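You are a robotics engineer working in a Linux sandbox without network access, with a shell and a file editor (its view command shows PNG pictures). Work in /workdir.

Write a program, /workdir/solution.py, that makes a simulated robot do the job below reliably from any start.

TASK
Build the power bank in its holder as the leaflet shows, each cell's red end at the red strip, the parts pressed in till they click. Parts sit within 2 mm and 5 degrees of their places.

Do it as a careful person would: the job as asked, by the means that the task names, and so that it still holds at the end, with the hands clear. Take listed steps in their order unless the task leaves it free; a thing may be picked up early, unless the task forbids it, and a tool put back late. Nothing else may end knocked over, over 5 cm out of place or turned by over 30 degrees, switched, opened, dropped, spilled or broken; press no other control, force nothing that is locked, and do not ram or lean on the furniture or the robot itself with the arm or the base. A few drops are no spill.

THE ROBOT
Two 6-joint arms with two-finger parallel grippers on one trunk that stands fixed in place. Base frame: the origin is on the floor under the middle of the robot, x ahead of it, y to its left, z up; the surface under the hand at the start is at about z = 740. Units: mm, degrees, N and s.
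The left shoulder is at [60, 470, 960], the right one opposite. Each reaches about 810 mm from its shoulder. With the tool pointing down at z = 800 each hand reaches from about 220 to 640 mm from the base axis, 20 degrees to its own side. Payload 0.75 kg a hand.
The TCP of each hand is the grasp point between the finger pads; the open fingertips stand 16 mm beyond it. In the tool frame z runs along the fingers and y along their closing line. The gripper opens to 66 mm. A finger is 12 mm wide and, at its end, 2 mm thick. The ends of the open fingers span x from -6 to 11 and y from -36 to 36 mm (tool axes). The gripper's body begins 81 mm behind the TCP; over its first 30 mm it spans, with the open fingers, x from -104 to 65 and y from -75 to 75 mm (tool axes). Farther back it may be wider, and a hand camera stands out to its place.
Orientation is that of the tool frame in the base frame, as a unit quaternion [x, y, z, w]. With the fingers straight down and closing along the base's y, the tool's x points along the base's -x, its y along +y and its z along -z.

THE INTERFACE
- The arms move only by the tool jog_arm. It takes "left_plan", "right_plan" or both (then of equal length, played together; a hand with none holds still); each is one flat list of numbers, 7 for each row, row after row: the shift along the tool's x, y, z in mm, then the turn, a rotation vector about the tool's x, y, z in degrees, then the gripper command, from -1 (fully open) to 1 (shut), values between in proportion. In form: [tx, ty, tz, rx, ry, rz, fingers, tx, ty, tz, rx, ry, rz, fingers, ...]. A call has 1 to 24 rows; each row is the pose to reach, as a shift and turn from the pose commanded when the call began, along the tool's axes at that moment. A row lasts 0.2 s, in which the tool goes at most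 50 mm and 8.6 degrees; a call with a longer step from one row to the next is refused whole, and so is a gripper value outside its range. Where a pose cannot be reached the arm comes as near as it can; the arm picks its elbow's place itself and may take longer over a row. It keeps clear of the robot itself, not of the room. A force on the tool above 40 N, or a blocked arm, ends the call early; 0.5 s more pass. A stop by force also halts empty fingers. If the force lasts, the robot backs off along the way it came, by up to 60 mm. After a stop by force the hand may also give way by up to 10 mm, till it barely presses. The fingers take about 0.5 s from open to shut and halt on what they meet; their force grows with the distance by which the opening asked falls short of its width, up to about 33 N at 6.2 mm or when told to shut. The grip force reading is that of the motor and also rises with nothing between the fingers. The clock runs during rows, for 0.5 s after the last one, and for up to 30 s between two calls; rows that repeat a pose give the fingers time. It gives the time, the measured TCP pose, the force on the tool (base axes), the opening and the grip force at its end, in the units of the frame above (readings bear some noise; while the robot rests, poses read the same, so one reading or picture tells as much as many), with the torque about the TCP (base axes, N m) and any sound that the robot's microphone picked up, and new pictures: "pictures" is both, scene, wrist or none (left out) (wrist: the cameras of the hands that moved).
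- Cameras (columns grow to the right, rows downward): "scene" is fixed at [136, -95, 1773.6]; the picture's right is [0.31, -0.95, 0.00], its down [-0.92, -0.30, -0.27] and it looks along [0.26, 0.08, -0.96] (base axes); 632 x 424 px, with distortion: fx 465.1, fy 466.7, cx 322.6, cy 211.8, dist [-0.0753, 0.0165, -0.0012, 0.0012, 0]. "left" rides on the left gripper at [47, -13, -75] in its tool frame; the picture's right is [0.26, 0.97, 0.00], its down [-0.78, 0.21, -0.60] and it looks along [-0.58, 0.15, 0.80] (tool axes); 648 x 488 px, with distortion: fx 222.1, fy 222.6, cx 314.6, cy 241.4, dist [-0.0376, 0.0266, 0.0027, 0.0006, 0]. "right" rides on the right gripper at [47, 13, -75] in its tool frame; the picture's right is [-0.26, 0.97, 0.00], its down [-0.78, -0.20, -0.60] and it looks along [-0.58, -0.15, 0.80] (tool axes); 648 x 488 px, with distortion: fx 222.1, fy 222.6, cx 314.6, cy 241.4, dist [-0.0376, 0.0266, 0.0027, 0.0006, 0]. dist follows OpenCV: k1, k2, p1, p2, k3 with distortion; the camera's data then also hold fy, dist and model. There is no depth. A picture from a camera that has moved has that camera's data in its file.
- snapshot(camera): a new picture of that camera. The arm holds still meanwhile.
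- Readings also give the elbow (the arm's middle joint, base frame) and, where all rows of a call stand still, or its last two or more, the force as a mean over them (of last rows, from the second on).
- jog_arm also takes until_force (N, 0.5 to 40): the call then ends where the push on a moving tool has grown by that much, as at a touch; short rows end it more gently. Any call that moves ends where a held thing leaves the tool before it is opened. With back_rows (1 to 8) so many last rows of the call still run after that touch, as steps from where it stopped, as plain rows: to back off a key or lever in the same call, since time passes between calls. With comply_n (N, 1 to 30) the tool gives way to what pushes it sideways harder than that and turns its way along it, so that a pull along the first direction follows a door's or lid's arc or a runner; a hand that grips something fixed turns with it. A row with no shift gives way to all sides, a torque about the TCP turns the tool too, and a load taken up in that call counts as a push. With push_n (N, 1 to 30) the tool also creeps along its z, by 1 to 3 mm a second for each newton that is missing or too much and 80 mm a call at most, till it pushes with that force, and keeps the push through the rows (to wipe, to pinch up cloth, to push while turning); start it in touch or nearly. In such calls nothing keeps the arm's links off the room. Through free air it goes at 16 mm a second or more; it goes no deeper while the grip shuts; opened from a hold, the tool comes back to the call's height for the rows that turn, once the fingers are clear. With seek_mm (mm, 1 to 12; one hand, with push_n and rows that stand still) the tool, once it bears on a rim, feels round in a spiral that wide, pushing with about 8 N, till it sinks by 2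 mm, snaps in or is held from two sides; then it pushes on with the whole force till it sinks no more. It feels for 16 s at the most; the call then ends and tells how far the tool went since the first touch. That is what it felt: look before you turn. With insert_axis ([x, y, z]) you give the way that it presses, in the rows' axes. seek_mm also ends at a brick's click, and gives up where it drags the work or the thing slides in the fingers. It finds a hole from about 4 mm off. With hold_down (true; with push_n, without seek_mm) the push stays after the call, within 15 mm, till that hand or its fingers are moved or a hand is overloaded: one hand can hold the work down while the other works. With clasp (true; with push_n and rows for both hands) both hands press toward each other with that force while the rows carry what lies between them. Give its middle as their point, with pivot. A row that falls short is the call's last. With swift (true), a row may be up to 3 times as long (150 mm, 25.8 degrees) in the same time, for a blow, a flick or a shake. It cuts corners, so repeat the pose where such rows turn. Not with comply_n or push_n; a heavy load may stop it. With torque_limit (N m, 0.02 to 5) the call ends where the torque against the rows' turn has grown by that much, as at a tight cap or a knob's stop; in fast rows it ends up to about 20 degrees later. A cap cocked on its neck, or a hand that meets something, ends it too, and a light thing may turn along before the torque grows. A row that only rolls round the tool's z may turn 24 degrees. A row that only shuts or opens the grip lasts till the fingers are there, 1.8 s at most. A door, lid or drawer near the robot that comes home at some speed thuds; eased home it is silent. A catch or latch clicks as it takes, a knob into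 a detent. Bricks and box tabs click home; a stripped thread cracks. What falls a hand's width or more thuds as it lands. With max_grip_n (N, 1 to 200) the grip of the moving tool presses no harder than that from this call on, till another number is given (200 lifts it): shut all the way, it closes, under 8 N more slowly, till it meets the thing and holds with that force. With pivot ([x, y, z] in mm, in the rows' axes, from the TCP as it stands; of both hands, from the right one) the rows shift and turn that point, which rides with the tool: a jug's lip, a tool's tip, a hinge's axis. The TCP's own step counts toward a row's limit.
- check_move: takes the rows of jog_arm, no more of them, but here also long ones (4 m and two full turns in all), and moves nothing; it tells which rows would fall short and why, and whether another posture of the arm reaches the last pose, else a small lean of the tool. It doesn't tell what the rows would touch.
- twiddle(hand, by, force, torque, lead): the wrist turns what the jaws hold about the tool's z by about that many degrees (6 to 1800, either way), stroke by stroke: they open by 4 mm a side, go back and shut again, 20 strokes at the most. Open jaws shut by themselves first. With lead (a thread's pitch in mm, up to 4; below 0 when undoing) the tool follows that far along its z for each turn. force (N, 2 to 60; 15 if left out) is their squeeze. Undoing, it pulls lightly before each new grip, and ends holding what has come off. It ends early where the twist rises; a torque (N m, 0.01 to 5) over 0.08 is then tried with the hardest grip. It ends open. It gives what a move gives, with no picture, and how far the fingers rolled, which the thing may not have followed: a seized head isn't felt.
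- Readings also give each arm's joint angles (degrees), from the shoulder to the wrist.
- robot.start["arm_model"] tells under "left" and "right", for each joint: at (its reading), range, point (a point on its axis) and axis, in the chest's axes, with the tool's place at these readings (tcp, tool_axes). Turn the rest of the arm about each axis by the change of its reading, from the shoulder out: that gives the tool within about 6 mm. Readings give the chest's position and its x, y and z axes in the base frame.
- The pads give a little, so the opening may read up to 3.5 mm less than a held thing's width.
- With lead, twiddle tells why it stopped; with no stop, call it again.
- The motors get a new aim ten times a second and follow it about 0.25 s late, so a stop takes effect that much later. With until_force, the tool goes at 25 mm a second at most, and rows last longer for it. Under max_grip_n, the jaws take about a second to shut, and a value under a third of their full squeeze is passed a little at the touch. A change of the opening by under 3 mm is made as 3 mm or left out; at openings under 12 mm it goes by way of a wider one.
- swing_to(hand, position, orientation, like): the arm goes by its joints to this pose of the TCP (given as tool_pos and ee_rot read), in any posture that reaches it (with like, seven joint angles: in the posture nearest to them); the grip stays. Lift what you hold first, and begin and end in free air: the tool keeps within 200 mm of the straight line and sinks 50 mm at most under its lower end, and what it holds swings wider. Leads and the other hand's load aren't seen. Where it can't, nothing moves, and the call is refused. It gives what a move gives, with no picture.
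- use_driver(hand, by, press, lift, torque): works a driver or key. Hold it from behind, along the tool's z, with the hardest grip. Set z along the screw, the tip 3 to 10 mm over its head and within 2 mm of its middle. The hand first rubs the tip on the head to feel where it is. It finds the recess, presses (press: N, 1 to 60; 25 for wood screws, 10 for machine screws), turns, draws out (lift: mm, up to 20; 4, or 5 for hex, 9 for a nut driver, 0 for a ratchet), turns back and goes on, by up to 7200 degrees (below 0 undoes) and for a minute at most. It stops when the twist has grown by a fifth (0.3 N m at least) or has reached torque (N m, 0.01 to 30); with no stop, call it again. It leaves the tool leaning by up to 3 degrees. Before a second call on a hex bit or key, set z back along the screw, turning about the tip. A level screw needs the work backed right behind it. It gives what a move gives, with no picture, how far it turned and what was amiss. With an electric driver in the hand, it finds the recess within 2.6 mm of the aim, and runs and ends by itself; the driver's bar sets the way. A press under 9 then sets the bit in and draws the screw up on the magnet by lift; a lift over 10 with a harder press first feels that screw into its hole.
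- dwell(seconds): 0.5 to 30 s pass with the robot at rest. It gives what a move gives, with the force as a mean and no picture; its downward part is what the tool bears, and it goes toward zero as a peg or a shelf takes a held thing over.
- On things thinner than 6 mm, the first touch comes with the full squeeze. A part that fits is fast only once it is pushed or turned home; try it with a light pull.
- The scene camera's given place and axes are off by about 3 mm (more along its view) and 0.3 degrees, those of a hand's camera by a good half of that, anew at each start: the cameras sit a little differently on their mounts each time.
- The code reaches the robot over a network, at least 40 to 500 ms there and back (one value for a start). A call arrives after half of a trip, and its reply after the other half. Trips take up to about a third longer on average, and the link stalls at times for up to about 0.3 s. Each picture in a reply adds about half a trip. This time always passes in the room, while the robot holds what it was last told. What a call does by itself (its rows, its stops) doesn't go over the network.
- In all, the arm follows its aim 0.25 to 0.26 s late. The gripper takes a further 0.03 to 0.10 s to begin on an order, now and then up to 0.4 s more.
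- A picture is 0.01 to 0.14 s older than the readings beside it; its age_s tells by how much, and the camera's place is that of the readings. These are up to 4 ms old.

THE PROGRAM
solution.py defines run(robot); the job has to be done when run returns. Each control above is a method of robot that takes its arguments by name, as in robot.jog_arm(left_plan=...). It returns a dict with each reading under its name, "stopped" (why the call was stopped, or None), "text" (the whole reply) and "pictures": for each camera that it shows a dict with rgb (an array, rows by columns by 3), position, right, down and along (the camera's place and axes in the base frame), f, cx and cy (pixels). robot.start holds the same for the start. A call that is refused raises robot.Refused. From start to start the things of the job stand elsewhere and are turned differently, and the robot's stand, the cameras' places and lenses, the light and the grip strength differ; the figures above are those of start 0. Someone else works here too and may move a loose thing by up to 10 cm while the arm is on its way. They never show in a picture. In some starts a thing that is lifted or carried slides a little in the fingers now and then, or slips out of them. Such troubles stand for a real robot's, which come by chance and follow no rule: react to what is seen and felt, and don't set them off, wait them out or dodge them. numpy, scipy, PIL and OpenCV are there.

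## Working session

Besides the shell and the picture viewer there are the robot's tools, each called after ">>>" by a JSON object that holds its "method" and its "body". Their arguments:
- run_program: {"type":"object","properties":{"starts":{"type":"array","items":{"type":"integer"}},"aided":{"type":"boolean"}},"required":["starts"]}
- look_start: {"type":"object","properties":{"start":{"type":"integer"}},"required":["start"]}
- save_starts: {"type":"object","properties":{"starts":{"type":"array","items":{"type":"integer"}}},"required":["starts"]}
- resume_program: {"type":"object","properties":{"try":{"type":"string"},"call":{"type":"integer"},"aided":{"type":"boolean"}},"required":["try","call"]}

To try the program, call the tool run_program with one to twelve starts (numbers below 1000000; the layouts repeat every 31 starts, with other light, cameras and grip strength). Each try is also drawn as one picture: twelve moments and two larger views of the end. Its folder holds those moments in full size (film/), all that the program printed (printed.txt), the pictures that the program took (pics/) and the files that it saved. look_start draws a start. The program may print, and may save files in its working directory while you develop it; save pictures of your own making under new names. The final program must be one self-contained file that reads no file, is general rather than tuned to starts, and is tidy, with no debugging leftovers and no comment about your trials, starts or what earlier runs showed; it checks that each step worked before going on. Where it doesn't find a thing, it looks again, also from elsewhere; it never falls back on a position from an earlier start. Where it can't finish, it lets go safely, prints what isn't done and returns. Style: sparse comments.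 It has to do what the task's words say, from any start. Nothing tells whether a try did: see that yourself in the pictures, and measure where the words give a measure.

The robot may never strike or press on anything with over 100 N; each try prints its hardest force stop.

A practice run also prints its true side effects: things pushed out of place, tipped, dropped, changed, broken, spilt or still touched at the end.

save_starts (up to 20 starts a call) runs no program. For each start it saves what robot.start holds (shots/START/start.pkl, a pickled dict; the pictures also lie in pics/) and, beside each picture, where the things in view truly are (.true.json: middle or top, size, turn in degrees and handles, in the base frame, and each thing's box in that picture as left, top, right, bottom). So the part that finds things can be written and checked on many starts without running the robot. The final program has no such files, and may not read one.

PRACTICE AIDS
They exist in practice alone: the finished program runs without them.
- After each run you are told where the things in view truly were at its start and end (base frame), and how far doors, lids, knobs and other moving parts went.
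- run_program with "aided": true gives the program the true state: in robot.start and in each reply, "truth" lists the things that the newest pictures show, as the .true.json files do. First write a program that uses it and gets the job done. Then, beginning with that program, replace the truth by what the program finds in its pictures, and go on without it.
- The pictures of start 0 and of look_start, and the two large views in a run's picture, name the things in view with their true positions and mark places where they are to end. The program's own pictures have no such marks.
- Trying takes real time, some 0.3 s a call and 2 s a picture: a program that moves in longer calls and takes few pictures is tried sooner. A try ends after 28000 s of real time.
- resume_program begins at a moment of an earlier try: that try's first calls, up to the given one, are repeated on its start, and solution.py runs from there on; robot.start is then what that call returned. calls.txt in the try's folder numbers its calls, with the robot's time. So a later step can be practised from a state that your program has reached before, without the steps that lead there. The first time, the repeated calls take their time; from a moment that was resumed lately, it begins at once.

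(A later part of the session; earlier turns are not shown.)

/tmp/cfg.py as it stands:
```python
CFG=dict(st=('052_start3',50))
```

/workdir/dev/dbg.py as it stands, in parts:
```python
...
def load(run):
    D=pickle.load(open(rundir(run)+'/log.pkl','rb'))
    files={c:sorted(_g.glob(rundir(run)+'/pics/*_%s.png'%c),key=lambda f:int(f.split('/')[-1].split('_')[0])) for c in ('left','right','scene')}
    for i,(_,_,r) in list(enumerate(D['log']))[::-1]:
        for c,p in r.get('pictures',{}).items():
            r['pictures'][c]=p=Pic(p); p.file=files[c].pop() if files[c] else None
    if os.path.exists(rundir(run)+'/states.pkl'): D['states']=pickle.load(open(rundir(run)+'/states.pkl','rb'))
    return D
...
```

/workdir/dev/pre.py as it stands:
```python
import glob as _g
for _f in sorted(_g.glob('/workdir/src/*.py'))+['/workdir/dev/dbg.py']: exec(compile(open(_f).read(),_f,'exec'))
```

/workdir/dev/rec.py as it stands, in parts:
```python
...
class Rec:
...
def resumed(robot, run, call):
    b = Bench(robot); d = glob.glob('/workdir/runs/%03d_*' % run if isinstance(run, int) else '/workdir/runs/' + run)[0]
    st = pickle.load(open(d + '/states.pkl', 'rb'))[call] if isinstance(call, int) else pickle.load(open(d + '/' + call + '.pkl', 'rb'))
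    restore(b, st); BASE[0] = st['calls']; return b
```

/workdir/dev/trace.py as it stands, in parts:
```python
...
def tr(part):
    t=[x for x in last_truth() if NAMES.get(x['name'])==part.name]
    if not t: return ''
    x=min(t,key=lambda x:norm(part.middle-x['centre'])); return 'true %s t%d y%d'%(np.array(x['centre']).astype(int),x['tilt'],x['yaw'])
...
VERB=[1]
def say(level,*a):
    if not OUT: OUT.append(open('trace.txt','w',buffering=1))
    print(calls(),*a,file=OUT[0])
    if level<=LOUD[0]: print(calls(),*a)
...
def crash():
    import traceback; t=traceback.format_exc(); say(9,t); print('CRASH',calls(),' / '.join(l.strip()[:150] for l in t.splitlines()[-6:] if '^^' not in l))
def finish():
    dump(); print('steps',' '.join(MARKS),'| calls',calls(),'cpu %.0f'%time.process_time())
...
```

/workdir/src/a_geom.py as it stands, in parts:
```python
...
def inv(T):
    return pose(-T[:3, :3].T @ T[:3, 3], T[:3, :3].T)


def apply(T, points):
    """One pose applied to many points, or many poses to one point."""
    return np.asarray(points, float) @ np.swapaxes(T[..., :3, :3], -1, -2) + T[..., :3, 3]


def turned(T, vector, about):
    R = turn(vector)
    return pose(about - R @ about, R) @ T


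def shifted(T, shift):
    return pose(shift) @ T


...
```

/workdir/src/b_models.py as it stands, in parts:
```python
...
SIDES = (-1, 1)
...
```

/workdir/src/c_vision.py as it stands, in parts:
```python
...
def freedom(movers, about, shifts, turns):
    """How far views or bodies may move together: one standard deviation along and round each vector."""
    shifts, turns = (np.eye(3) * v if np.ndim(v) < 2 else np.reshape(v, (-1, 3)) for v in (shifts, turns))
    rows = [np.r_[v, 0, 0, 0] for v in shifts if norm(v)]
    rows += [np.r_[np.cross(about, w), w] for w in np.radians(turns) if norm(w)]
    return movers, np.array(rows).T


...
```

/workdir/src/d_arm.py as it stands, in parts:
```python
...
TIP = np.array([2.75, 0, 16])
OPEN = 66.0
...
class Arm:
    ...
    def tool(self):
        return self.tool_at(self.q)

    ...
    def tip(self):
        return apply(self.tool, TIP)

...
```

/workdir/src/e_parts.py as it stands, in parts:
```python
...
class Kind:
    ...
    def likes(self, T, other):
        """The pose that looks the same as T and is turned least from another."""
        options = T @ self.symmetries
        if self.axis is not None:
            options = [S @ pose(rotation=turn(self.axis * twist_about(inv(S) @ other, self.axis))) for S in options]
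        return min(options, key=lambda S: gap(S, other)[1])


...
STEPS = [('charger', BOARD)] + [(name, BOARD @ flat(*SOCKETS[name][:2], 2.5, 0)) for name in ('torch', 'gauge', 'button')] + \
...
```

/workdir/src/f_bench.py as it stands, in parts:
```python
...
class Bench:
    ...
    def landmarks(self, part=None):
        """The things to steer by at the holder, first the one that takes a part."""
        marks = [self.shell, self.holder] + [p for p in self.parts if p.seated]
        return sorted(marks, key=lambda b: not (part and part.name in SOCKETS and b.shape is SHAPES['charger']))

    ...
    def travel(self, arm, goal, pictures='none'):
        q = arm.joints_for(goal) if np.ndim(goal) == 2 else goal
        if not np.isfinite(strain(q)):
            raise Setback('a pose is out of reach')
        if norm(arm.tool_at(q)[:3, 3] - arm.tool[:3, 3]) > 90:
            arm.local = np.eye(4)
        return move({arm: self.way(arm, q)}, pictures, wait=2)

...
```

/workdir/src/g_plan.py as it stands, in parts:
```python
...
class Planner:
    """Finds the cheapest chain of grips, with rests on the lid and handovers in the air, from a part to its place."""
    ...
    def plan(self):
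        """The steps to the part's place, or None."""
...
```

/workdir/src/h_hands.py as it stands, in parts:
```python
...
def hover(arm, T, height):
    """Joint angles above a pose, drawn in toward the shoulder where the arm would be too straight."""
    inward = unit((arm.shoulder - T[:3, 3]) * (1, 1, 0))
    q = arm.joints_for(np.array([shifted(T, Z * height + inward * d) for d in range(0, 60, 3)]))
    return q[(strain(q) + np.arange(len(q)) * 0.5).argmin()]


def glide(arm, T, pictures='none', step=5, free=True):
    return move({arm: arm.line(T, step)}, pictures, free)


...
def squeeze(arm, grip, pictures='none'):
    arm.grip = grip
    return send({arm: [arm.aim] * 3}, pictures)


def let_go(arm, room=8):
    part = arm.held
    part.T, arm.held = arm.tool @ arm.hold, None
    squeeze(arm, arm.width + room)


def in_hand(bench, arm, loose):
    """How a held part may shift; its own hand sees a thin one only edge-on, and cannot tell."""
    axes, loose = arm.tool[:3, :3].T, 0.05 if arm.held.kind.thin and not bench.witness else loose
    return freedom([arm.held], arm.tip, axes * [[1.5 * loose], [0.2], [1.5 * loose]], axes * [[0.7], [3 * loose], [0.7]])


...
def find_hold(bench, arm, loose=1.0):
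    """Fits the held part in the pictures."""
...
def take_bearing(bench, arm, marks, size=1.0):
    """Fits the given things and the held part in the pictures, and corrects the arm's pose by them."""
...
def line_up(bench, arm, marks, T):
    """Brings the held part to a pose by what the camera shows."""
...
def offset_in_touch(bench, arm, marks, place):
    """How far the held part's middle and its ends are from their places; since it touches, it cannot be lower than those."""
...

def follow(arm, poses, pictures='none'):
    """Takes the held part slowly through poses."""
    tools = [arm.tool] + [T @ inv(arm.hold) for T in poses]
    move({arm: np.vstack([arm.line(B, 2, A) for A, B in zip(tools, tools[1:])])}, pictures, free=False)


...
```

```bash
cd /workdir && cat src/i_lid.py src/j_job.py; ls dev; cat mk; cat dev/trace.py; cat /tmp/s5.py
```

```text
# ---------------------------------------------------------------- the lid, which is too wide for one hand

CLASP = 6.0
STAND = Shape([box(-32, 32, -77, 77, -20, 11, PALE, True)], 20)


def clasp_for(bench, arm, lid, places):
    """The tool's pose in the lid's frame with the pad of the outer finger on the arm's own end of the lid."""
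    options, around = [], bench.obstacles(lid)
    for tilt, lean, flip in itertools.product(range(16, 48, 4), range(-24, 25, 4), SIDES):
        z = turn(-Y * lean) @ turn(-X * tilt * arm.sign) @ -Z
        x = unit(np.cross(z, Y)) * flip
        R = np.c_[x, np.cross(z, x), z]
        T = pose((0, 92 * arm.sign, 6) - R @ (TIP + Y * OPEN / 2 * np.sign(R[1, 1]) * arm.sign), R)
        options.append((strain(arm.joints_for(places @ T)).max() + (lean / 10) ** 2 + ((tilt - 15) / 15) ** 2 + (x[0] < 0), T))
    for cost, T in sorted(options, key=lambda option: option[0]):
        hands = [hand(P @ T, OPEN) for P in places]
        if np.isfinite(cost) and all(clearance(h[2:], around) > 5 and clearance(h[:2], around) > 1 for h in hands):
            return T
    raise GiveUp('the lid cannot be reached')


def carry(holds, poses, step=8, pictures='wrist', free=True):
    """Takes both hands through poses of the lid."""
    paths = {arm: [arm.tool] + [T @ hold for T in poses] for arm, hold in holds.items()}
    counts = [int(max(max(np.divide(gap(*tools[k:k + 2]), (step, 3))) for tools in paths.values())) + 2 for k in range(len(poses))]
    move({arm: arm.joints_for(np.array([blend(A, B, u) for A, B, n in zip(tools, tools[1:], counts) for u in np.arange(1, n + 1) / n]))
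          for arm, tools in paths.items()}, pictures, free, 2)


def find_lid(bench, lid, holds, marks=()):
    """Fits the lid between the hands, corrects their poses by the marks, and gives their poses in its frame."""
    views, bodies = [bench.view(arm) for arm in bench.arms], bench.scene([lid, *marks])
    cameras = [view.T for view in views]
    T = blend(*(arm.tool @ inv(hold) for arm, hold in holds.items()), 0.5)
    span, own = bench.arms[0].tip - bench.arms[1].tip, np.subtract(*(apply(T @ hold, TIP) for hold in holds.values()))
    lid.T = turned(T, np.degrees(np.cross(unit(own), unit(span))), apply(T, lid.shape.middle))
    for size in (1.5, 4):
        freedoms = [freedom([view], arm.tip, 0.9, 0.3) for view, arm in zip(views, bench.arms)]
        freedoms += [freedom([lid], lid.middle, size, lid.T[:3, :3].T * [[size / 2], [1.5 * size], [size / 2]])]
        freedoms += [freedom(views + [lid], lid.middle, 2, 0.6)] * bool(marks)
        Fit([(view, bodies) for view in views], freedoms, (10 * size, 8, 3))
        if share(lid) > 0.55:
            for arm, view, camera in zip(bench.arms, views, cameras):
                arm.local = view.T @ inv(camera) @ arm.local
            return {arm: inv(lid.T) @ arm.tool for arm in bench.arms}
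    raise Setback('the lid is not between the hands')


def bear(bench, lid, force):
    """Changes the force with which the hands press on the lid's ends."""
    aims = {}
    for arm in bench.arms:
        push = -lid.T[:3, 1] * arm.sign * force
        aims[arm] = arm.aim + np.outer(np.r_[np.linspace(0, 1, 8)[1:], 1], arm.give(arm.q, push - arm.push))
        arm.push = push
    send(aims, 'wrist')


def lay_lid(bench, lid, place):
    """Carries the lid between both hands and sets it on the shell."""
    places = np.array([lid.T, flat(*lid.T[:2, 3], place[2, 3] + 28, heading(lid.T[:3, 0])), shifted(place, Z * 28), place])
    holds, marks = {arm: clasp_for(bench, arm, lid, places) for arm in bench.arms}, bench.landmarks()

    def backed(distance):
        return {arm: shifted(hold, Y * arm.sign * distance) for arm, hold in holds.items()}
    for arm in sorted(bench.arms, key=lambda arm: -arm.q[1]):
        arm.grip = OPEN
        bench.travel(arm, shifted(lid.T @ backed(10)[arm], Z * 30), 'wrist')
        if not take_bearing(bench, arm, [lid], 4):
            raise Setback('the lid is not where it was')
    carry(backed(6), [lid.T])
    if not all([take_bearing(bench, arm, [lid]) for arm in bench.arms]):
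        raise Setback('the lid is not where it was')
    for distance in (3, 2.5, 0):
        carry(backed(distance), [lid.T], 2, 'none', distance > 0)
    bear(bench, lid, CLASP)
    holds = find_lid(bench, lid, holds)
    if abs(lid.T[2, 3] - TABLE - 20) < 4 and gap(lid.T, place)[0] > 50:
        bench.stands.append(Body(STAND, lid.T))
    carry(holds, [shifted(lid.T, Z * 18), places[1]], 5)
    holds = find_lid(bench, lid, holds)
    carry(holds, [places[2]], 10)
    for height in (16, 8, 6, 6, 6, 6):
        holds = find_lid(bench, lid, holds, marks)
        off = overhang(lid, place)
        if np.abs(off[:, :2]).max() < 1.3 and off[:, 2].max() < 10:
            break
        carry(holds, [shifted(place, Z * height)], 3)
    carry(holds, [place], 2, free=False)
    holds = find_lid(bench, lid, holds, marks)
    bear(bench, lid, 0)
    carry(backed(10), [lid.T, shifted(lid.T, Z * 28)], 4, 'none', False)


def overhang(lid, place):
    """How far the lid's two ends are from their places."""
    ends = np.outer(SIDES, Y * 90)
    return apply(inv(place) @ lid.T, ends) - ends


def inspect_lid(bench, lid):
    view = bench.look(lid.middle, 150, X - Z)
    camera, bench.shell.T = view.T, bench.holder.T
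    Fit([(view, bench.scene([lid, bench.shell, bench.holder]))],
        [freedom([view], lid.middle, 3, 1), freedom([lid], lid.middle, (2.5, 2.5, 1), (0.5, 1, 1.5)),
         freedom([bench.shell], bench.shell.middle, (0.5, 0.5, 0), (0, 0, 0.25))], (20, 8, 4, 3))
    if share(lid) < 0.5:
        raise Setback('the lid is not on the shell')


def wipe(bench, lid, side, end):
    """Tips a corner of the lid that hangs over down beside the shell's lip, and draws it in against that."""
    corner, inner = apply(lid.T, [(side * 29, end * 82, 13), (0, end * 53, 13)])
    arm, T = pressing(bench, [corner, inner])
    T = touch(bench, arm, T, [lid])
    for arm.push, shift in ((-4 * Z, 0), (2 * unit(inner - corner) - 4 * Z, 0.8)):
        glide(arm, shifted(T, (inner - corner) * shift), step=3, free=False)
    arm.push = np.zeros(3)
    rise(arm, 20)


def close(bench, lid, place):
    """Gets the lid onto the shell, squares it up and presses it home."""
    if np.abs(overhang(lid, bench.shell.T @ place)).max() > 9:
        lay_lid(bench, lid, bench.shell.T @ place)
    wiped = 0
    for attempt in range(9):
        inspect_lid(bench, lid)
        off = overhang(lid, bench.shell.T @ place)
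        if np.abs(off).max() > 9:
            break
        if np.abs(off[:, :2]).max() > 0.9 and wiped < 2 or attempt and not wiped:
            end = int(off[:, 1].mean() > 0) if abs(off[:, 1].mean()) > 0.7 else np.abs(off[:, 0]).argmax()
            wipe(bench, lid, np.sign(off[end, 0]), SIDES[end])
            wiped += 1
        elif press(bench, *pressing(bench, [apply(lid.T, Z * 13)]), [lid]):
            lid.seated = True
            return
        else:
            wiped = 0
    raise Setback('the lid does not click')


# ---------------------------------------------------------------- the job

def prepare(bench):
    for arm in bench.arms:
        arm.swing(arm.aim)
        bench.park(arm)
        bench.find_mount(arm)
    bench.find_holder()
    for arm in bench.arms:
        bench.tour(arm)
    views = bench.survey()
    bench.sight_afar(views)
    bench.take_stock(views)


def locate(bench, name):
    """The next loose part of a kind, made sure of by a close look."""
    for slant in ((0, 0), (0.6, 0), (0, 0.6), (0, -0.6), None):
        for _ in range(4):
            loose = [p for p in bench.parts if p.name == name and not p.seated]
            if not loose:
                break
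            part = min(loose, key=lambda p: norm(p.middle - bench.holder.middle) + 500 * p.failures)
            if bench.examine(part):
                return part
            bench.parts.remove(part)
            bench.look_round(part.middle)
        if slant:
            bench.take_stock(bench.survey(slant))
    raise GiveUp(f'no {name} was found')


def recover(bench):
    """Gets both hands into free air after a setback, and gives the parts that they have lost."""
    lost = []
    for arm in bench.arms:
        arm.push = np.zeros(3)
        if arm.held and (not gripped(arm) or arm.held is bench.other(arm).held and gripped(bench.other(arm))):
            part = arm.held
            let_go(arm, 14)
            lost += [part] * (part is not bench.other(arm).held)
    for arm in sorted(bench.arms, key=lambda arm: arm.held is not None):
        if arm.tip[2] < TABLE + 70:
            rise(arm, 40)
        arm.swing(arm.aim)
        if not arm.held:
            bench.park(arm)
    return lost


def put_in(bench, name, place):
    """Takes a part to its place step by step, planning anew after each, till it is seated."""
    part, amiss = None, False
    for _ in range(40):
        try:
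            if amiss:
                for part in recover(bench):
                    bench.parts.remove(part)
                    bench.look_round(part.middle * (1, 1, 0) + Z * TABLE)
                part, amiss = next((arm.held for arm in bench.arms if arm.held), None), False
            if not bench.named('lid'):
                locate(bench, 'lid')
            part = part or locate(bench, name)
            if name == 'lid':
                return close(bench, part, place)
            bearer = next((arm for arm in bench.arms if arm.held), None)
            steps = Planner(bench, part, bench.shell.T @ place).plan()
            if bearer and (steps is None or part.failures > 1):
                set_down(bench, bearer)
                part.failures, part = 0, None
            elif steps is None:
                part.failures += 1
                if part.failures > 2:
                    raise GiveUp(f'there is no way to take the {name} to its place')
                part = None
            else:
                bench.park(bench.other(steps[0].arm))
                {'pick': pick, 'rest': rest, 'pass': hand_over, 'seat': seat}[steps[0].what](bench, part, steps[0])
                if part.seated:
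                    return
        except Setback:
            amiss = True
    raise GiveUp(f'the {name} would not go in')


def withdraw(bench):
    """Leaves the hands empty and clear of the work."""
    for _ in range(3):
        try:
            recover(bench)
            for arm in bench.arms:
                if arm.held:
                    set_down(bench, arm)
                    bench.park(arm)
            return
        except Setback:
            continue


def run(robot):
    bench, left = Bench(robot), list(STEPS)
    try:
        prepare(bench)
        while left:
            put_in(bench, *left[0])
            left.pop(0)
        print('The power bank is built.')
    except (GiveUp, Setback) as trouble:
        print(f'Stopped, since {trouble}. Not put in: {", ".join(name for name, _ in left)}.')
    withdraw(bench)
base0.py
build.py
cam0.py
dbg.py
e1.py
e2.py
e3.py
e4.py
e5.py
e6.py
e7.py
ed.py
models_p.py
mont.py
offl.py
orth.py
pre.py
r1.py
r2.py
r3.py
r4.py
rec.py
trace.py
x.py
#!/bin/bash
# mk runner "cfg dict"
cd /workdir; echo "CFG=dict($2)" > /tmp/cfg.py; python dev/build.py dev/rec.py dev/trace.py /tmp/cfg.py dev/$1.py; python -c "import solution"


NAMES={'red contact strip':'red strip','white contact strip':'white strip','protection board':'guard','round cell':'cell','charger board':'charger','charge gauge':'gauge','power button':'button','torch module':'torch','upper shell':'lid'}
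def last_truth():
    for n,k,r in LOG[::-1]:
        if r.get('pictures') and 'truth' in r: return r['truth']
    return []
def tr(part):
    t=[x for x in last_truth() if NAMES.get(x['name'])==part.name]
    if not t: return ''
    x=min(t,key=lambda x:norm(part.middle-x['centre'])); return 'true %s t%d y%d'%(np.array(x['centre']).astype(int),x['tilt'],x['yaw'])
def ps(p): return '%s z%s h%.0f'%(p.middle.round(1),p.T[:3,2].round(2),heading(p.T[:3,0]))
VERB=[1]
def say(level,*a):
    if not OUT: OUT.append(open('trace.txt','w',buffering=1))
    print(calls(),*a,file=OUT[0])
    if level<=LOUD[0]: print(calls(),*a)
OUT=[]; LOUD=[0]; MARKS=[]
def crash():
    import traceback; t=traceback.format_exc(); say(9,t); print('CRASH',calls(),' / '.join(l.strip()[:150] for l in t.splitlines()[-6:] if '^^' not in l))
def finish():
    dump(); print('steps',' '.join(MARKS),'| calls',calls(),'cpu %.0f'%time.process_time())
def traced(name,after,before=None):
    obj,_,attr=name.rpartition('.'); f=getattr(globals()[obj],attr) if obj else globals()[attr]
    def g(*a,**k):
        c=before(*a,**k) if before else None
        try: r=f(*a,**k)
        except Setback as e:
            if not hasattr(e,'told'): e.told=1; say(0,'SETBACK in',name,str(e)[:110])
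            raise
        after(r,c,*a,**k); return r
    setattr(globals()[obj],attr,g) if obj else globals().__setitem__(attr,g)
def tilt_of(T): return angle_between(T[:3,2],-Z)
traced('Planner.plan',lambda r,c,s:say(1,'PLAN',s.part.name,r and ' '.join('%s:%s/%.0f@%.0f%s'%(x.what,x.arm.side[0],tilt_of(x.T@x.grip),apply(x.grip,TIP)[0],'L%d'%x.lean if x.lean else '') for x in r)))
traced('find_hold',lambda r,c,b,a,*_:say(2,' hold d',(apply(a.hold@inv(c),TIP)-TIP).round(1),turn_of(a.hold@inv(c)).round(1),'sh %.2f op %.1f'%(share(a.held),a.opening),tr(a.held)),lambda b,a,*_:a.hold)
def _tb(r,c,b,a,m,*_):
    s=''
    if a.held:
        T=a.tool@a.hold; P=min((b.shell.T@p for n,p in STEPS if n==a.held.name),key=lambda P:norm(P[:3,3]-T[:3,3])); P=a.held.kind.likes(P,T)
        s='rel %s %s sh %.2f %s'%((T[:3,3]-P[:3,3]).round(1),turn_of(T@inv(P)).round(1),share(a.held),tr(a.held))
    say(2,' bearing',r,(a.tip-c).round(1),'sh %.2f'%(sum(x.support for x in m)/(1+sum(x.seen for x in m))),s)
traced('take_bearing',_tb,lambda b,a,*_:a.tip)
traced('load',lambda r,c,a,f,*_:f and say(1+(len(f)==1),' load',a.clicked,len(LOG)-c[1]-1,(a.tip-c[0]).round(1),LOG[-2][2][a.side+'_wrist_force'],a.reply['stopped'] or ''),lambda a,*_:(a.tip,len(LOG)))
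traced('offset_in_touch',lambda r,c,b,a,*_:say(1,' touch',r[0].round(1),'ends',r[1].round(1),r[2].round(1),tr(a.held)))
traced('Bench.examine',lambda r,c,b,p:say(1,'EXAMINE',p.name,r,ps(p),tr(p)))
traced('pick',lambda r,c,b,p,*a:say(2,' picked'))
traced('check_grip',lambda *a:0)
for _n in ('seat','rest','hand_over','recover','locate','close','lay_lid','touch','prepare'): traced(_n,lambda *a:0)
traced('put_in',lambda r,c,b,n,p:(MARKS.append('%s%d'%(n[:2],calls())),say(1,'DONE',n)))
traced('set_down',lambda *a:say(0,'SET DOWN'))
traced('Bench.take_stock',lambda r,c,b,v:say(1,'STOCK',' | '.join('%s %.2f %s'%(p.name[:5],p.score,p.middle.round().astype(int)) for p in b.parts if not p.seated)))
traced('inspect_lid',lambda r,c,b,lid:say(1,' overhang',*overhang(lid,b.shell.T@STEPS[-1][1]).round(1),'%.2f'%share(lid),tr(lid)))
traced('wipe',lambda r,c,b,l,s,e:say(1,' wiped',s,e))
traced('confirm',lambda r,c,b,p,m:say(1,' confirmed %.2f'%share(p),tr(p)))
_rec=recover
def recover(b):
    FAILS.append(calls())
    if len(FAILS)==CFG.get('fails',12)+1: raise GiveUp('too many setbacks')
    return _rec(b)
FAILS=[]
traced('Bench.look',lambda r,c,b,t,*a,**k:say(2,' look',unit(t-r.T[:3,3]).round(2),'%.0f'%norm(t-r.T[:3,3])))
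_refine=refine
def refine(part,views,*a,**k):
    import sys
    T=part.T; m=part.middle; _refine(part,views,*a,**k)
    if sys._getframe(1).f_code.co_name=='examine' and VERB[0]>2: print('   way',part.T[:3,2].round(1),part.T[:3,0].round(1),'%.2f %.2f'%(part.score,share(part)))
    if sys._getframe(1).f_code.co_name=='pick': say(2,' refit',(part.middle-m).round(1),turn_of(part.T@inv(T)).round(0),'sc %.2f sh %.2f'%(part.score,share(part)),ps(part),tr(part))
traced('Bench.__init__',lambda r,c,b,*a:BENCH.append(b))
def _fl(r,c,b,lid,h,m=()):
    P=b.shell.T@STEPS[-1][1]; E=inv(P)@lid.T
    say(1,' lid',E[:3,3].round(1),turn_of(E).round(1),'sh %.2f %.2f'%(share(lid),sum(x.support for x in m)/(1+sum(x.seen for x in m))),*[apply(v,TIP).round(1) for v in r.values()],tr(lid))
traced('find_lid',_fl)
traced('clasp_for',lambda r,c,b,a,l,p:say(1,' clasp',a.side,r[:3,2].round(2),r[:3,0].round(2),strain(a.joints_for(p@r)).round(1)))
import sys
exec(open('/workdir/dev/offl.py').read().split("if __name__")[0])
def held_errors(b,D):
    out=[]
    for c,st in D['states'].items():
        r=D['log'][c][2]
        if not r.get('pictures'): continue
        for A,a in zip(b.arms,st['arms']):
            if a['held'] is None or A.side not in r['pictures'] or D['states'].get(c+1) is None: continue
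            a2=D['states'][c+1]['arms'][A.side=='right']; name=st['parts'][a['held']][0]
            t=[x for x in r['truth'] if NAMES.get(x['name'])==name]
            if not t or r[A.side+'_opening']<1: continue
            p=apply(A.tool_at(a['q'])@a2['hold'],SHAPES[name].middle); e=p-t[0]['centre']-(b.holder.T[:3,3]-H)*(1,1,0)
            if norm(e)<12 and (not out or norm(p-out[-1][0])>60): out.append((p,e))
    return out
for run in sys.argv[1:]:
    b=offline(run); D=load(run); s=int(run.split('start')[1]); H=b.holder.T[:3,3]-b.off
    e0=held_errors(b,D); Ts=[v.T for v in b.views]
    b.sight_afar(b.views); e1=held_errors(b,D)
    print(run,'moved',[round(norm(v.arm.camera_at(v.q)[:3,3]-v.T[:3,3]),1) for v in b.views])
    for (p,a),(_,c) in list(zip(e0,e1))[:7]: print('  ',p.round(),a.round(1),c.round(1))
    b.take_stock(b.views); print(*judge(b))
```

```bash
cd /workdir && sed -i "s/r\[A.side+'_opening'\]<1/r.get(A.side+'_opening',9)<1/" /tmp/s5.py && cat dev/offl.py dev/r1.py dev/r2.py dev/rec.py && ./mk r1 "loud=0" && (OMP_NUM_THREADS=1 python /tmp/s5.py 052_start0 052_start1 052_start3 > /tmp/o1.txt 2>&1 & OMP_NUM_THREADS=1 python /tmp/s5.py 052_start5 052_start6 052_start8 > /tmp/o2.txt 2>&1; wait; cat /tmp/o1.txt /tmp/o2.txt)
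```

```text
exec(open('/workdir/dev/pre.py').read())
def offline(run, survey=True, cache=True):
    """replays the opening of a logged run"""
    D=load(run); L=[(i,r) for i,(n,k,r) in enumerate(D['log']) if i and r.get('pictures')]
    b=Bench(type('R',(),dict(start=D['log'][0][2],Refused=KeyError))); it=iter(L)
    def nxt(*a,**k):
        i,r=next(it)
        for A in b.arms: A.read(r)
        b.at=i; return next(A for A in b.arms if A.side in r['pictures'])
    first=next(int(l.split()[0]) for l in open(rundir(run)+'/trace.txt') if 'STOCK' in l)
    idx=[i for i,r in L if i<=first]
    g=globals(); old=g['send']; g['send']=nxt
    b.look=lambda *a,**k:b.view(nxt())
    f='/tmp/cal_%s.pkl'%rundir(run).split('/')[-1]
    if cache and os.path.exists(f):
        restore(b,pickle.load(open(f,'rb')))
        for _ in idx[:-8]: nxt()
    else:
        for A in b.arms: b.find_mount(A)
        b.find_holder()
        while b.at<idx[-9]:
            A=nxt()
            if b.sight(A,[b.holder.T] if sum(s[0] is A for s in b.sightings)<3 else None): b.calibrate()
        pickle.dump(state(b),open(f,'wb'))
    g['send']=old; b.views=[b.look() for _ in range(8)]
    T={}
    for n,k,r in D['log'][:first+1]:
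        for t in r.get('truth',[]):
            if t['name'] in NAMES and not any(n==NAMES[t['name']] and norm(c-t['centre'])<5 for n,c in T.values()): T[len(T)]=(NAMES[t['name']],np.array(t['centre']))
            if t['name']=='lower shell': b.off=b.holder.T[:3,3]+(0,0,22)-t['centre']
    b.truth=[(n,c+b.off) for n,c in T.values()]
    return b
def judge(b):
    miss=[(n,c.round()) for n,c in b.truth if not any(p.name==n and norm(p.middle-c)<16 for p in b.parts)]
    false=[(p.name,round(p.score,2),p.middle.round()) for p in b.parts if 'tray' not in p.name and not any(p.name==n and norm(p.middle-c)<16 for n,c in b.truth)]
    err=[p.middle-c for p in b.parts for n,c in b.truth if p.name==n and norm(p.middle-c)<16]
    return 'off',b.off.round(1),'n',len(b.sightings),'miss',*miss,'false',*false,'trays',sum('tray' in p.name for p in b.parts),'low',*[(p.name,round(p.score,2)) for p in b.parts if p.score<.75],'err',np.abs(err).max(0).round()
if __name__=='__main__' and sys.argv[0].endswith('offl.py'):
    for d in sorted(sum([_g.glob('/workdir/runs/'+a+'*') for a in sys.argv[1:]],[])):
        t=time.time(); b=offline(d.split('/')[-1]); t1=time.time(); b.take_stock(b.views); print(d[-11:],*judge(b),'t %.0f %.0f'%(t1-t,time.time()-t1),flush=True)
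_run=run
def run(robot):
    robot=Rec(robot); VERB[0]=CFG.get('v',2); LOUD[0]=CFG.get('loud',0)
    try: _run(robot)
    except Exception: crash()
    finally: finish()
def run(robot):
    robot=Rec(robot); VERB[0]=CFG.get('v',2); LOUD[0]=CFG.get('loud',1)
    try:
        b=resumed(robot,*CFG['st'])
        for n in CFG.get('seated',[]): p=b.named(n); p.seated=True; p.T=b.shell.T@dict(STEPS)[n]
        exec(CFG.get('pre',''))
        for k in CFG['steps']: put_in(b,*STEPS[k])
    except GiveUp as e: say(0,'GIVEUP',e)
    except Exception: crash()
    finally: finish()


import pickle, time, os, copy, glob
np.set_printoptions(precision=2, suppress=True, linewidth=200)
LOG = []; STATES = {}; BENCH = []; BASE = [0]
def calls(): return BASE[0] + len(LOG) - 1
def light(r):
    r = dict(r, pictures={c: dict(p, rgb=None) for c, p in r.get('pictures', {}).items()}, text='')
    if 'truth' in r: r['truth'] = [{k: t[k] for k in ('name', 'centre', 'yaw', 'tilt')} for t in r['truth']]
    return r
class Rec:
    def __init__(s, r): s.r = r; s.start = r.start; s.Refused = r.Refused; LOG.append(('start', {}, r.start))
    def __getattr__(s, n):
        def f(**k):
            if BENCH: STATES[calls()] = state(BENCH[0])
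            x = getattr(s.r, n)(**k)
            if n != 'check_move': LOG.append((n, k, light(x)))
            return x
        return f
def dump(**k):
    if BENCH: STATES[calls()] = state(BENCH[0])
    pickle.dump(STATES, open('states.pkl', 'wb'))
    pickle.dump(dict(k, log=LOG, base=BASE[0]), open('log.pkl', 'wb'))
def state(b):
    return dict(calls=calls(), holder=b.holder.T, shell=b.shell.T, sight=[(s[0].side, *s[1:]) for s in b.sightings], parts=[(p.name, p.T, p.seated) for p in b.parts], sided=[len(p.symmetries) < len(p.kind.symmetries) for p in b.parts],
              arms=[dict({k: copy.deepcopy(v) for k, v in a.__dict__.items() if k not in ('reply', 'robot', 'held')}, held=b.parts.index(a.held) if a.held in b.parts else None) for a in b.arms])
def restore(b, st):
    b.holder.T = st['holder']; b.shell.T = st.get('shell', st['holder']); b.sightings = [(b.arms[s[0] == 'right'], *s[1:]) for s in st['sight']]
    b.parts = [Part(n, T) for n, T, _ in st['parts']]
    for p, (_, _, s) in zip(b.parts, st['parts']): p.seated = s
    for p, s in zip(b.parts, st.get('sided', [])): p.symmetries = p.symmetries[::1 + s]
    for a, d in zip(b.arms, st['arms']): a.__dict__.update(copy.deepcopy(d)); a.held = None if d['held'] is None else b.parts[d['held']]
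def resumed(robot, run, call):
    b = Bench(robot); d = glob.glob('/workdir/runs/%03d_*' % run if isinstance(run, int) else '/workdir/runs/' + run)[0]
    st = pickle.load(open(d + '/states.pkl', 'rb'))[call] if isinstance(call, int) else pickle.load(open(d + '/' + call + '.pkl', 'rb'))
    restore(b, st); BASE[0] = st['calls']; return b
052_start0 moved [np.float64(1.5), np.float64(3.3), np.float64(2.2), np.float64(1.7), np.float64(1.5), np.float64(2.5), np.float64(2.2), np.float64(0.6)]
   [ 428. -349.  792.] [ 6.7 -1.3 -1.7] [ 5.6 -1.1 -1. ]
   [ 484. -149.  789.] [ 0.9  0.6 -1.5] [ 0.8  0.8 -1.7]
off [-1.9  7.8  0. ] n 21 miss false trays 2 low err [5. 3. 3.]
052_start1 moved [np.float64(1.7), np.float64(3.3), np.float64(2.6), np.float64(3.6), np.float64(1.4), np.float64(1.6), np.float64(0.7), np.float64(1.8)]
   [ 523. -328.  793.] [ 2.6 -0.8  0.2] [ 3.  -1.   1.2]
   [ 538. -100.  787.] [ 0.8 -0.4 -0.5] [ 0.7 -0.6 -0.6]
   [ 342. -192.  777.] [-0.3 -1.7 -3. ] [-0.1 -1.8 -1.4]
   [ 428. -109.  792.] [ 0.5  0.1 -2.4] [ 0.7  0.3 -1.7]
   [ 564. -103.  791.] [ 1.3 -0.5 -2.2] [ 0.7  0.2 -2.2]
   [407. -61. 777.] [-1.5  2.5 -1. ] [-2.7  2.1 -0.7]
   [ 564. -104.  790.] [ 0.4  0.  -2.5] [-0.2  0.8 -2.5]
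off [3.9 5.6 0. ] n 21 miss false trays 2 low err [5. 9. 2.]
052_start3 moved [np.float64(1.4), np.float64(2.2), np.float64(2.4), np.float64(2.5), np.float64(2.2), np.float64(1.2), np.float64(0.5), np.float64(1.4)]
   [ 607. -325.  794.] [-5.   0.1  0. ] [-3.8 -0.3 -0.2]
   [ 538. -112.  791.] [-1.4  0.1 -0.1] [-1.2 -0.1 -0.3]
off [ 2.7 -9.7  0. ] n 21 miss false trays 2 low err [4. 7. 3.]
052_start5 moved [np.float64(1.4), np.float64(1.8), np.float64(5.7), np.float64(1.1), np.float64(1.1), np.float64(2.0), np.float64(1.4), np.float64(1.3)]
   [ 477. -210.  790.] [-0.6 -0.8 -2.3] [-0.8 -1.2 -0.6]
   [479.  -9. 787.] [-0.2 -0.7 -1.4] [-0.3 -1.  -1.3]
off [-4.9 -2.   0. ] n 21 miss false trays 2 low ('white strip', np.float64(0.71)) err [3. 5. 5.]
052_start6 moved [np.float64(1.6), np.float64(3.4), np.float64(4.8), np.float64(1.5), np.float64(2.4), np.float64(5.1), np.float64(4.9), np.float64(0.6)]
   [ 595. -315.  790.] [-2.5 -2.6 -4.7] [-1.9 -1.4 -3.9]
   [ 537. -109.  785.] [-0.6 -1.4 -2.2] [-0.1 -1.1 -1.8]
   [ 460. -210.  785.] [-0.9 -2.1 -2.5] [-1.5 -2.1 -1.1]
   [ 566. -115.  790.] [-1.9 -0.8 -2.8] [-1.4 -0.6 -2.4]
   [ 299. -236.  778.] [-1.4  3.4 -3.6] [-1.7  0.5 -1.8]
   [ 564. -115.  792.] [-0.4  0.6 -3.1] [-0.3  0.6 -2.9]
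   [463.  13. 775.] [ 1.4  0.5 -3.3] [ 1.9  0.4 -3.2]
off [ 3.1 -5.8  0. ] n 21 miss false trays 2 low ('guard', np.float64(0.71)) err [5. 3. 6.]
052_start8 moved [np.float64(0.7), np.float64(2.4), np.float64(2.2), np.float64(1.8), np.float64(1.9), np.float64(2.7), np.float64(2.8), np.float64(0.9)]
   [ 558. -342.  791.] [-4.4 -0.9 -2.2] [-3.8 -0.5 -1.2]
   [ 536. -112.  784.] [-0.1 -0.1 -0.6] [ 0.  -0.  -0.3]
off [ 3.4 -7.1  0. ] n 21 miss false trays 2 low ('charger', np.float64(0.65)) ('guard', np.float64(0.7)) err [5. 8. 1.]
```

```bash
cd /workdir && ./e <<'EOF'
sub(H,'''    squeeze(arm, arm.width + room)
''','''    squeeze(arm, arm.width + room)
    if arm.opening < min(arm.grip, OPEN) - 1:  # wedged between its neighbours, the fingers would take those along
        squeeze(arm, (arm.width + arm.opening) / 2)
''')
sub(H,'''    axes, loose = arm.tool[:3, :3].T, 0.05 if arm.held.kind.thin and not bench.witness else loose
    return freedom([arm.held], arm.tip, axes * [[1.5 * loose], [0.2], [1.5 * loose]], axes * [[0.7], [3 * loose], [0.7]])
''','''    axes, kind = arm.tool[:3, :3].T, arm.held.kind
    loose = 0.05 if kind.thin and not bench.witness else loose
    turns = 0 if kind.small and loose < 3 else axes * [[0.7], [3 * loose], [0.7]]
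    return freedom([arm.held], arm.tip, axes * [[1.5 * loose], [0.2], [1.5 * loose]], turns)
''')
sub(H,'''def follow(arm, poses''','''def corner_first(arm, part, place, side):
    """The pushes and poses by which a close fit goes in: one corner first, which the pocket's walls then guide."""
    corner, half = np.sign(np.cross(Z * side, place[:3, 3] - arm.shoulder)), part.shape.high[:2]
    dips = np.r_[np.degrees(np.arctan(0.6 / half)) + 1.5, 0]
    tipped = turned(place, np.cross(Z, corner * dips), place[:3, 3] + corner * np.r_[half, 0])
    return [(0 * Z, shifted(tipped, 4.5 * Z - 1.3 * corner)), (-1.5 * Z, shifted(tipped, -1.3 * corner)),
            (2 * corner - 1.5 * Z, shifted(tipped, 0.7 * corner)), (2 * corner - 3 * Z, shifted(place, 0.7 * corner)),
            (-3 * Z, place), (0 * Z, place)]


def follow(arm, poses''')
EOF
grep -h -E "PLAN|touch|load|DONE" runs/052_start*/trace.txt | head -70; cat dev/x.py | head -40
```

```text
36 PLAN charger pick:r/7@0 seat:r/8@0
45 PLAN charger seat:r/9@0
56  load False 1 [ 0.2  0.1 -0.1] [-0.4, -0.9, 8.5] 
57  touch [0.4 0.4 0.3] ends [0.4 0.6 0.2] [0.4 0.3 0.4] true [ 486 -156  764] t2 y-90
60  load True 2 [-0.9 -0.7 -1.7] [6.6, 5.3, 20.0] 
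64 DONE charger
72 PLAN torch None
74 PLAN torch None
81 PLAN torch None
35 PLAN charger pick:r/17@0 seat:r/16@0
44 PLAN charger seat:r/17@-0
52  load False 1 [ 0.8  0.2 -0.5] [3.1, 3.3, 10.0] 
53  touch [0.4 0.4 0.4] ends [0.4 0.2 0.4] [0.4 0.6 0.4] true [ 535 -106  763] t0 y-90
59  load False 5 [-0.8 -0.7 -3.1] [-11.3, -6.4, 32.9] 
65  load False 1 [0.7 0.7 0. ] [-4.1, -3.8, 9.0] 
66  touch [ 0.2 -0.1  0.4] ends [0.2 0.1 0.4] [ 0.2 -0.4  0.5] true [ 536 -106  764] t2 y-90
72  load False 5 [ 0.   0.2 -0.8] [-4.7, -4.7, 34.9] 
82  load False 1 [-0.1  0.  -0. ] [-1.7, -0.9, 10.5] 
83  touch [ 0.2 -0.2  0.7] ends [ 0.2 -0.3  0.7] [ 0.2 -0.1  0.6] true [ 536 -106  764] t3 y-90
88  load False 4 [-0.1 -0.  -0.3] [-4.4, -4.4, 32.5] stopped in row 3 (right hand): the force on the tool passed its limit at 40 N (the readings are from after the stop); the commanded pose is now the measured one
99  load False 1 [-0.3  0.2 -2.9] [-7.8, -5.5, 6.4] 
100  touch [ 0.3 -0.1  0.5] ends [ 0.3 -0.1  0.5] [ 0.3 -0.1  0.6] true [ 536 -106  764] t2 y-90
105  load True 4 [-0.4 -0.4 -1.3] [6.9, 4.7, 27.7] 
109 DONE charger
135 PLAN torch pick:r/1@-1 rest:r/0@-1 pick:r/54@-1 seat:r/36@-1
142 PLAN torch rest:r/2@-1 pick:r/54@-1 seat:r/36@-1
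147 PLAN torch pick:r/54@-1 seat:r/36@-1
154 PLAN torch seat:r/35@-1
166  load False 1 [-0.7 -1.4 -4.5] [-3.3, -3.6, 5.2] 
167  touch [-1.5 -2.8 -4.3] ends [-1.5 -2.8 -4.3] [-1.5 -2.8 -4.3] true [ 558 -113  764] t2 y90
176  load False 1 [-1.3 -1.6 -3.5] [-1.8, -2.5, 6.2] 
177  touch [-1.5 -2.6 -1.7] ends [-1.5 -2.6 -1.6] [-1.5 -2.7 -1.7] true [ 559 -112  763] t3 y90
186  load False 1 [ 0.  -0.6 -1.2] [2.0, 2.6, 5.0] 
187  touch [ 0.9 -1.2  0.3] ends [ 0.9 -1.2  0.3] [ 0.9 -1.3  0.3] true [ 562 -111  764] t3 y90
193  load False 5 [-0.4  0.4 -1.6] [5.7, 3.1, 32.6] 
204  load False 1 [ 1.8 -0.1  0.1] [-6.2, -5.7, 9.0] 
205  touch [ 0.9 -1.7  0.3] ends [ 0.9 -1.7  0.3] [ 0.9 -1.7  0.3] true [ 563 -112  764] t2 y91
211  load False 5 [-0.2  0.4 -1.2] [1.0, -1.4, 34.9] 
221  load False 1 [ 0.5  0.5 -0.3] [-4.3, -5.3, 9.6] 
222  touch [0.1 0.5 0.3] ends [0.1 0.5 0.3] [0.1 0.5 0.3] true [ 561 -109  763] t3 y90
228  load False 5 [ 0.1 -0.  -1.1] [4.6, 2.1, 34.0] 
235  load False 1 [ 0.2  0.4 -0.2] [-2.1, -3.3, 8.9] 
236  touch [0.4 0.2 0.3] ends [0.4 0.2 0.3] [0.4 0.2 0.4] true [ 561 -109  765] t2 y90
240  load False 3 [ 0.7 -1.1 -0.5] [5.6, 2.9, 34.6] stopped in row 3 (right hand): the force on the tool passed its limit at 47 N (the readings are from after the stop); the commanded pose is now the measured one
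251  load False 1 [-0.6  0.4 -2.1] [-2.8, -3.5, 10.1] 
252  touch [0.8 0.3 0.3] ends [0.8 0.3 0.4] [0.8 0.3 0.2] true [ 562 -109  765] t3 y90
257  load False 4 [ 1.  -1.4 -1.1] [3.1, 2.3, 38.1] stopped in row 2 (right hand): the force on the tool passed its limit at 46 N (the readings are from after the stop); the commanded pose is now the measured one
261 PLAN torch rest:r/48@1 pick:r/54@1 seat:r/36@1
267 PLAN torch pick:r/54@-1 seat:r/36@-1
275 PLAN torch seat:r/36@0
283  load False 1 [-0.8 -0.9 -4.7] [-1.5, -1.2, 4.7] 
284  touch [-1.6 -2.  -3.8] ends [-1.6 -1.9 -3.8] [-1.6 -2.  -3.8] true [ 559 -112  764] t2 y90
294  load False 1 [ 0.8  0.1 -1. ] [-1.3, -1.0, 7.0] 
295  touch [-0.2 -0.6 -1.1] ends [-0.2 -0.6 -1.2] [-0.2 -0.6 -1. ] true [ 561 -111  764] t2 y90
301  load False 5 [-1.   0.1 -1.2] [2.5, -0.2, 34.6] 
310  load False 1 [ 1.1  0.2 -0.1] [-8.0, -7.8, 8.6] 
311  touch [ 1.7 -0.4 -0.2] ends [ 1.7 -0.4 -0.2] [ 1.7 -0.4 -0.1] true [ 563 -110  764] t2 y90
317  load False 5 [-0.6  0.1 -1. ] [3.3, 2.9, 32.1] 
328  load False 1 [ 1.6 -0.4 -0.7] [-5.0, -4.5, 6.2] 
329  touch [0.6 1.2 0.3] ends [0.6 1.2 0.3] [0.6 1.2 0.3] true [ 562 -109  764] t2 y90
335  load False 5 [-0.4  0.3 -1. ] [0.3, -0.7, 36.0] 
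341  load False 1 [ 0.1 -0.  -0.1] [-0.2, -0.8, 9.2] 
342  touch [0.5 0.7 0.3] ends [0.5 0.7 0.3] [0.5 0.7 0.3] true [ 562 -109  763] t2 y90
348  load False 5 [ 0.1 -0.2 -0.7] [7.5, 6.6, 36.0] 
359  load False 1 [-0.1  0.7 -1.6] [-1.1, -0.3, 6.1] 
360  touch [1.4 0.8 0.3] ends [1.4 0.7 0.3] [1.4 0.8 0.3] true [ 563 -108  763] t2 y90
366  load False 5 [ 0.5 -0.2 -0.2] [-4.6, -6.7, 35.8] 
374  load False 1 [ 0.3 -0.3 -1. ] [-3.9, -4.2, 9.8] 
375  touch [0.5 0.4 0.3] ends [0.5 0.4 0.4] [0.5 0.4 0.2] true [ 562 -108  764] t2 y90
381  load False 5 [ 0.6 -1.1 -0.3] [-1.3, -2.1, 40.8] 
def run(robot):
    robot=Rec(robot); VERB[0]=2; LOUD[0]=2
    try:
        b=resumed(robot,*CFG['st']); arm=next(a for a in b.arms if a.held); part=arm.held; marks=b.landmarks(part)
        place=part.kind.likes(b.shell.T@dict(STEPS)[part.name],arm.tool@arm.hold)
        follow(arm,[shifted(place,Z*0.5+CFG.get('off',(0,0,0)))],'wrist'); offset_in_touch(b,arm,marks,place)
        g=1-2*np.clip(arm.grip/OPEN,0,1)
        r=robot.jog_arm(**{arm.side+'_plan':[0,0,0,0,0,0,g]*3},push_n=CFG.get('push',25),seek_mm=CFG.get('seek',4),insert_axis=(arm.tool[:3,:3].T@-Z).tolist(),pictures='wrist')
        print(r['text'][:400],r['stopped'],r.get('heard'),r['t']); print({k:v for k,v in r.items() if k not in robot.start and k!='truth'})
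        arm.read(r); offset_in_touch(b,arm,marks,place)
    except Exception: crash()
    finally: finish()
```

```bash
cd /workdir && cat > dev/x.py <<'EOF'
def run(robot):
    robot=Rec(robot); VERB[0]=2; LOUD[0]=CFG.get('loud',1)
    try:
        b=resumed(robot,*CFG['st']); arm=next(a for a in b.arms if a.held); part=arm.held; marks=b.landmarks(part)
        place=part.kind.likes(b.shell.T@dict(STEPS)[part.name],Planner(b,part,b.shell.T@dict(STEPS)[part.name]).plan()[-1].T)
        b.travel(arm, hover(arm, place @ inv(arm.hold), 24), 'wrist'); find_hold(b,arm); take_bearing(b,arm,marks,3)
        for k in range(CFG.get('n',8)):
            legs=corner_first(arm,part,place,SIDES[k%2])
            glide(arm,shifted(legs[0][1],Z*3)@inv(arm.hold),'wrist')
            line_up(b,arm,marks,legs[0][1])
            for arm.push,T in legs[1:]:
                follow(arm,[T],'wrist' if CFG.get('see') else 'none')
                if CFG.get('see'): say(1,'  leg',(arm.tip-apply(place@inv(arm.hold),TIP)).round(1),arm.reply[arm.side+'_wrist_force'],tr(part))
            load(arm,[4])
            offset_in_touch(b,arm,marks,place); say(1,'   tip',arm.tip.round(1),arm.clicked)
            if arm.clicked: break
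            glide(arm,shifted(arm.tool,Z*6),'none',3,False)
    except Exception: crash()
    finally: finish()
EOF
./mk x "st=('052_start3',44),see=1,n=4"; grep -h -E "PLAN" runs/052_start3/trace.txt | head -3
```

```text
35 PLAN charger pick:r/17@0 seat:r/16@0
44 PLAN charger seat:r/17@0
155 PLAN charger None
```

>>> {"method": "resume_program", "body": {"try": "052_start3", "call": 44, "aided": true}}

```text
start 3: the program ran to its end; ended at 293 s after 57 calls; force stops 0; side effects: pb board is still touched; picture: runs/054_start3/film.png
truly, at the start (base frame, mm): red contact strip middle [628.0, 200.0, 754.0], turned -90.0 degrees; white contact strip middle [582.0, 200.0, 754.0], turned -90.0 degrees; protection board middle [628.0, -230.0, 754.0], turned -85.0 degrees; round cell middle [408.0, 280.0, 755.0], turned 79.0 degrees; round cell middle [321.0, 249.0, 749.0], turned 86.0 degrees; round cell middle [320.0, 136.0, 749.0], turned 176.0 degrees; round cell middle [503.0, 254.0, 755.0], turned -90.0 degrees; round cell middle [444.0, 185.0, 755.0], turned -65.0 degrees; round cell middle [502.0, 89.0, 749.0], turned -67.0 degrees; charger board middle [609.0, -315.0, 759.0], turned -89.0 degrees; charge gauge middle [644.0, -74.0, 745.0], turned -68.0 degrees; power button middle [645.0, -171.0, 744.0], turned 98.0 degrees; torch module middle [421.0, -223.0, 745.0], turned -37.0 degrees; upper shell middle [375.0, -78.0, 767.0], turned -98.0 degrees; parts board middle [375.0, -78.0, 756.0], turned -96.0 degrees; lower shell middle [535.0, -35.0, 762.0], turned -90.0 degrees
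truly, at the end (base frame, mm): red contact strip middle [628.0, 200.0, 754.0], turned -90.0 degrees; white contact strip middle [582.0, 200.0, 754.0], turned -90.0 degrees; protection board middle [628.0, -230.0, 754.0], turned -85.0 degrees; round cell middle [408.0, 280.0, 755.0], turned 79.0 degrees; round cell middle [321.0, 249.0, 749.0], turned 86.0 degrees; round cell middle [320.0, 136.0, 749.0], turned 176.0 degrees; round cell middle [503.0, 254.0, 755.0], turned -90.0 degrees; round cell middle [444.0, 185.0, 755.0], turned -65.0 degrees; round cell middle [502.0, 89.0, 749.0], turned -67.0 degrees; charger board middle [539.0, -104.0, 775.0], turned -90.0 degrees; charge gauge middle [644.0, -74.0, 745.0], turned -68.0 degrees; torch module middle [421.0, -223.0, 745.0], turned -37.0 degrees; upper shell middle [375.0, -78.0, 767.0], turned -98.0 degrees; lower shell middle [535.0, -35.0, 762.0], turned -90.0 degrees; parts board middle [560.0, -272.0, 747.0], turned -85.0 degrees; parts board middle [375.0, -78.0, 756.0], turned -96.0 degrees
44 PLAN charger seat:r/17@0
51   leg [-2.1 -0.3  1.1] [-9.5, -5.7, 4.6] true [ 532 -107  764] t4 y-90
52   leg [ 1.2 -1.   1.4] [-9.8, -0.4, 3.6] true [ 536 -107  765] t5 y-90
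53   leg [ 1.3 -0.9  0.7] [10.3, 11.3, -1.2] true [ 536 -107  764] t1 y-91
54   leg [ 0.9 -1.   0.6] [4.2, 1.3, -0.1] true [ 535 -107  764] t1 y-90
55   leg [ 0.6 -0.9  0.7] [15.9, 9.4, -4.0] true [ 535 -107  764] t1 y-91
58  touch [0.2 0.2 1.2] ends [0.2 0.6 1.1] [ 0.2 -0.3  1.4] true [ 536 -106  764] t1 y-91
58    tip [ 536.7 -122.3  765.8] False
64   leg [ 0.2 -2.   2.3] [-1.8, -3.1, 4.5] true [ 535 -109  765] t5 y-90
65   leg [-0.5  1.4  2.4] [17.8, 7.0, -4.3] true [ 534 -106  765] t4 y-90
66   leg [-0.3  1.1  0.3] [-5.4, -10.3, 4.8] true [ 534 -106  764] t1 y-90
67   leg [ 0.6 -0.3  0.9] [7.5, 5.7, -0.2] true [ 535 -107  764] t2 y-90
68   leg [ 1.2 -0.1  0.7] [4.8, 2.8, 3.4] true [ 536 -106  764] t2 y-90
71  touch [0.2 0.3 0.9] ends [0.2 0.5 1.1] [0.2 0.1 0.7] true [ 535 -106  764] t2 y-90
71    tip [ 536.7 -122.3  765.1] False
81   leg [-2.3  0.4  0.6] [-10.2, -6.4, 4.5] true [ 533 -106  764] t5 y-90
82   leg [ 0.8 -1.5  0.9] [-18.5, -5.7, 3.9] true [ 536 -107  764] t4 y-90
83   leg [ 0.8 -1.4  0.6] [2.2, 5.7, -1.0] true [ 536 -107  764] t1 y-90
84   leg [ 0.5 -0.5  0.4] [-9.6, -7.3, 7.0] true [ 536 -107  763] t1 y-90
85   leg [ 0.5 -0.3  0.6] [3.4, 0.4, 2.2] true [ 536 -106  764] t1 y-90
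88  touch [0.4 0.2 1.2] ends [0.4 0.2 0.9] [0.4 0.2 1.5] true [ 536 -106  764] t1 y-90
88    tip [ 536.9 -122.3  765.6] False
93   leg [-0.1 -0.4  2.1] [-2.4, -1.1, 3.6] true [ 535 -107  765] t5 y-90
94   leg [-1.7  0.7  1.4] [20.4, 7.7, -5.5] true [ 534 -106  765] t4 y-90
95   leg [-1.1  0.8 -0. ] [-10.5, -13.2, 5.1] true [ 534 -106  764] t2 y-89
96   leg [-0.4  0.3 -0.4] [8.5, 4.8, 5.7] true [ 535 -106  764] t3 y-90
97   leg [ 0.5 -0.   0.6] [-5.1, -2.2, 1.2] true [ 536 -106  765] t3 y-90
100  touch [2.5 1.5 3.1] ends [2.5 1.5 2.9] [2.5 1.6 3.2] true [ 538 -105  766] t3 y-90
100    tip [ 539.1 -121.2  766.9] False
steps  | calls 101 cpu 3
```

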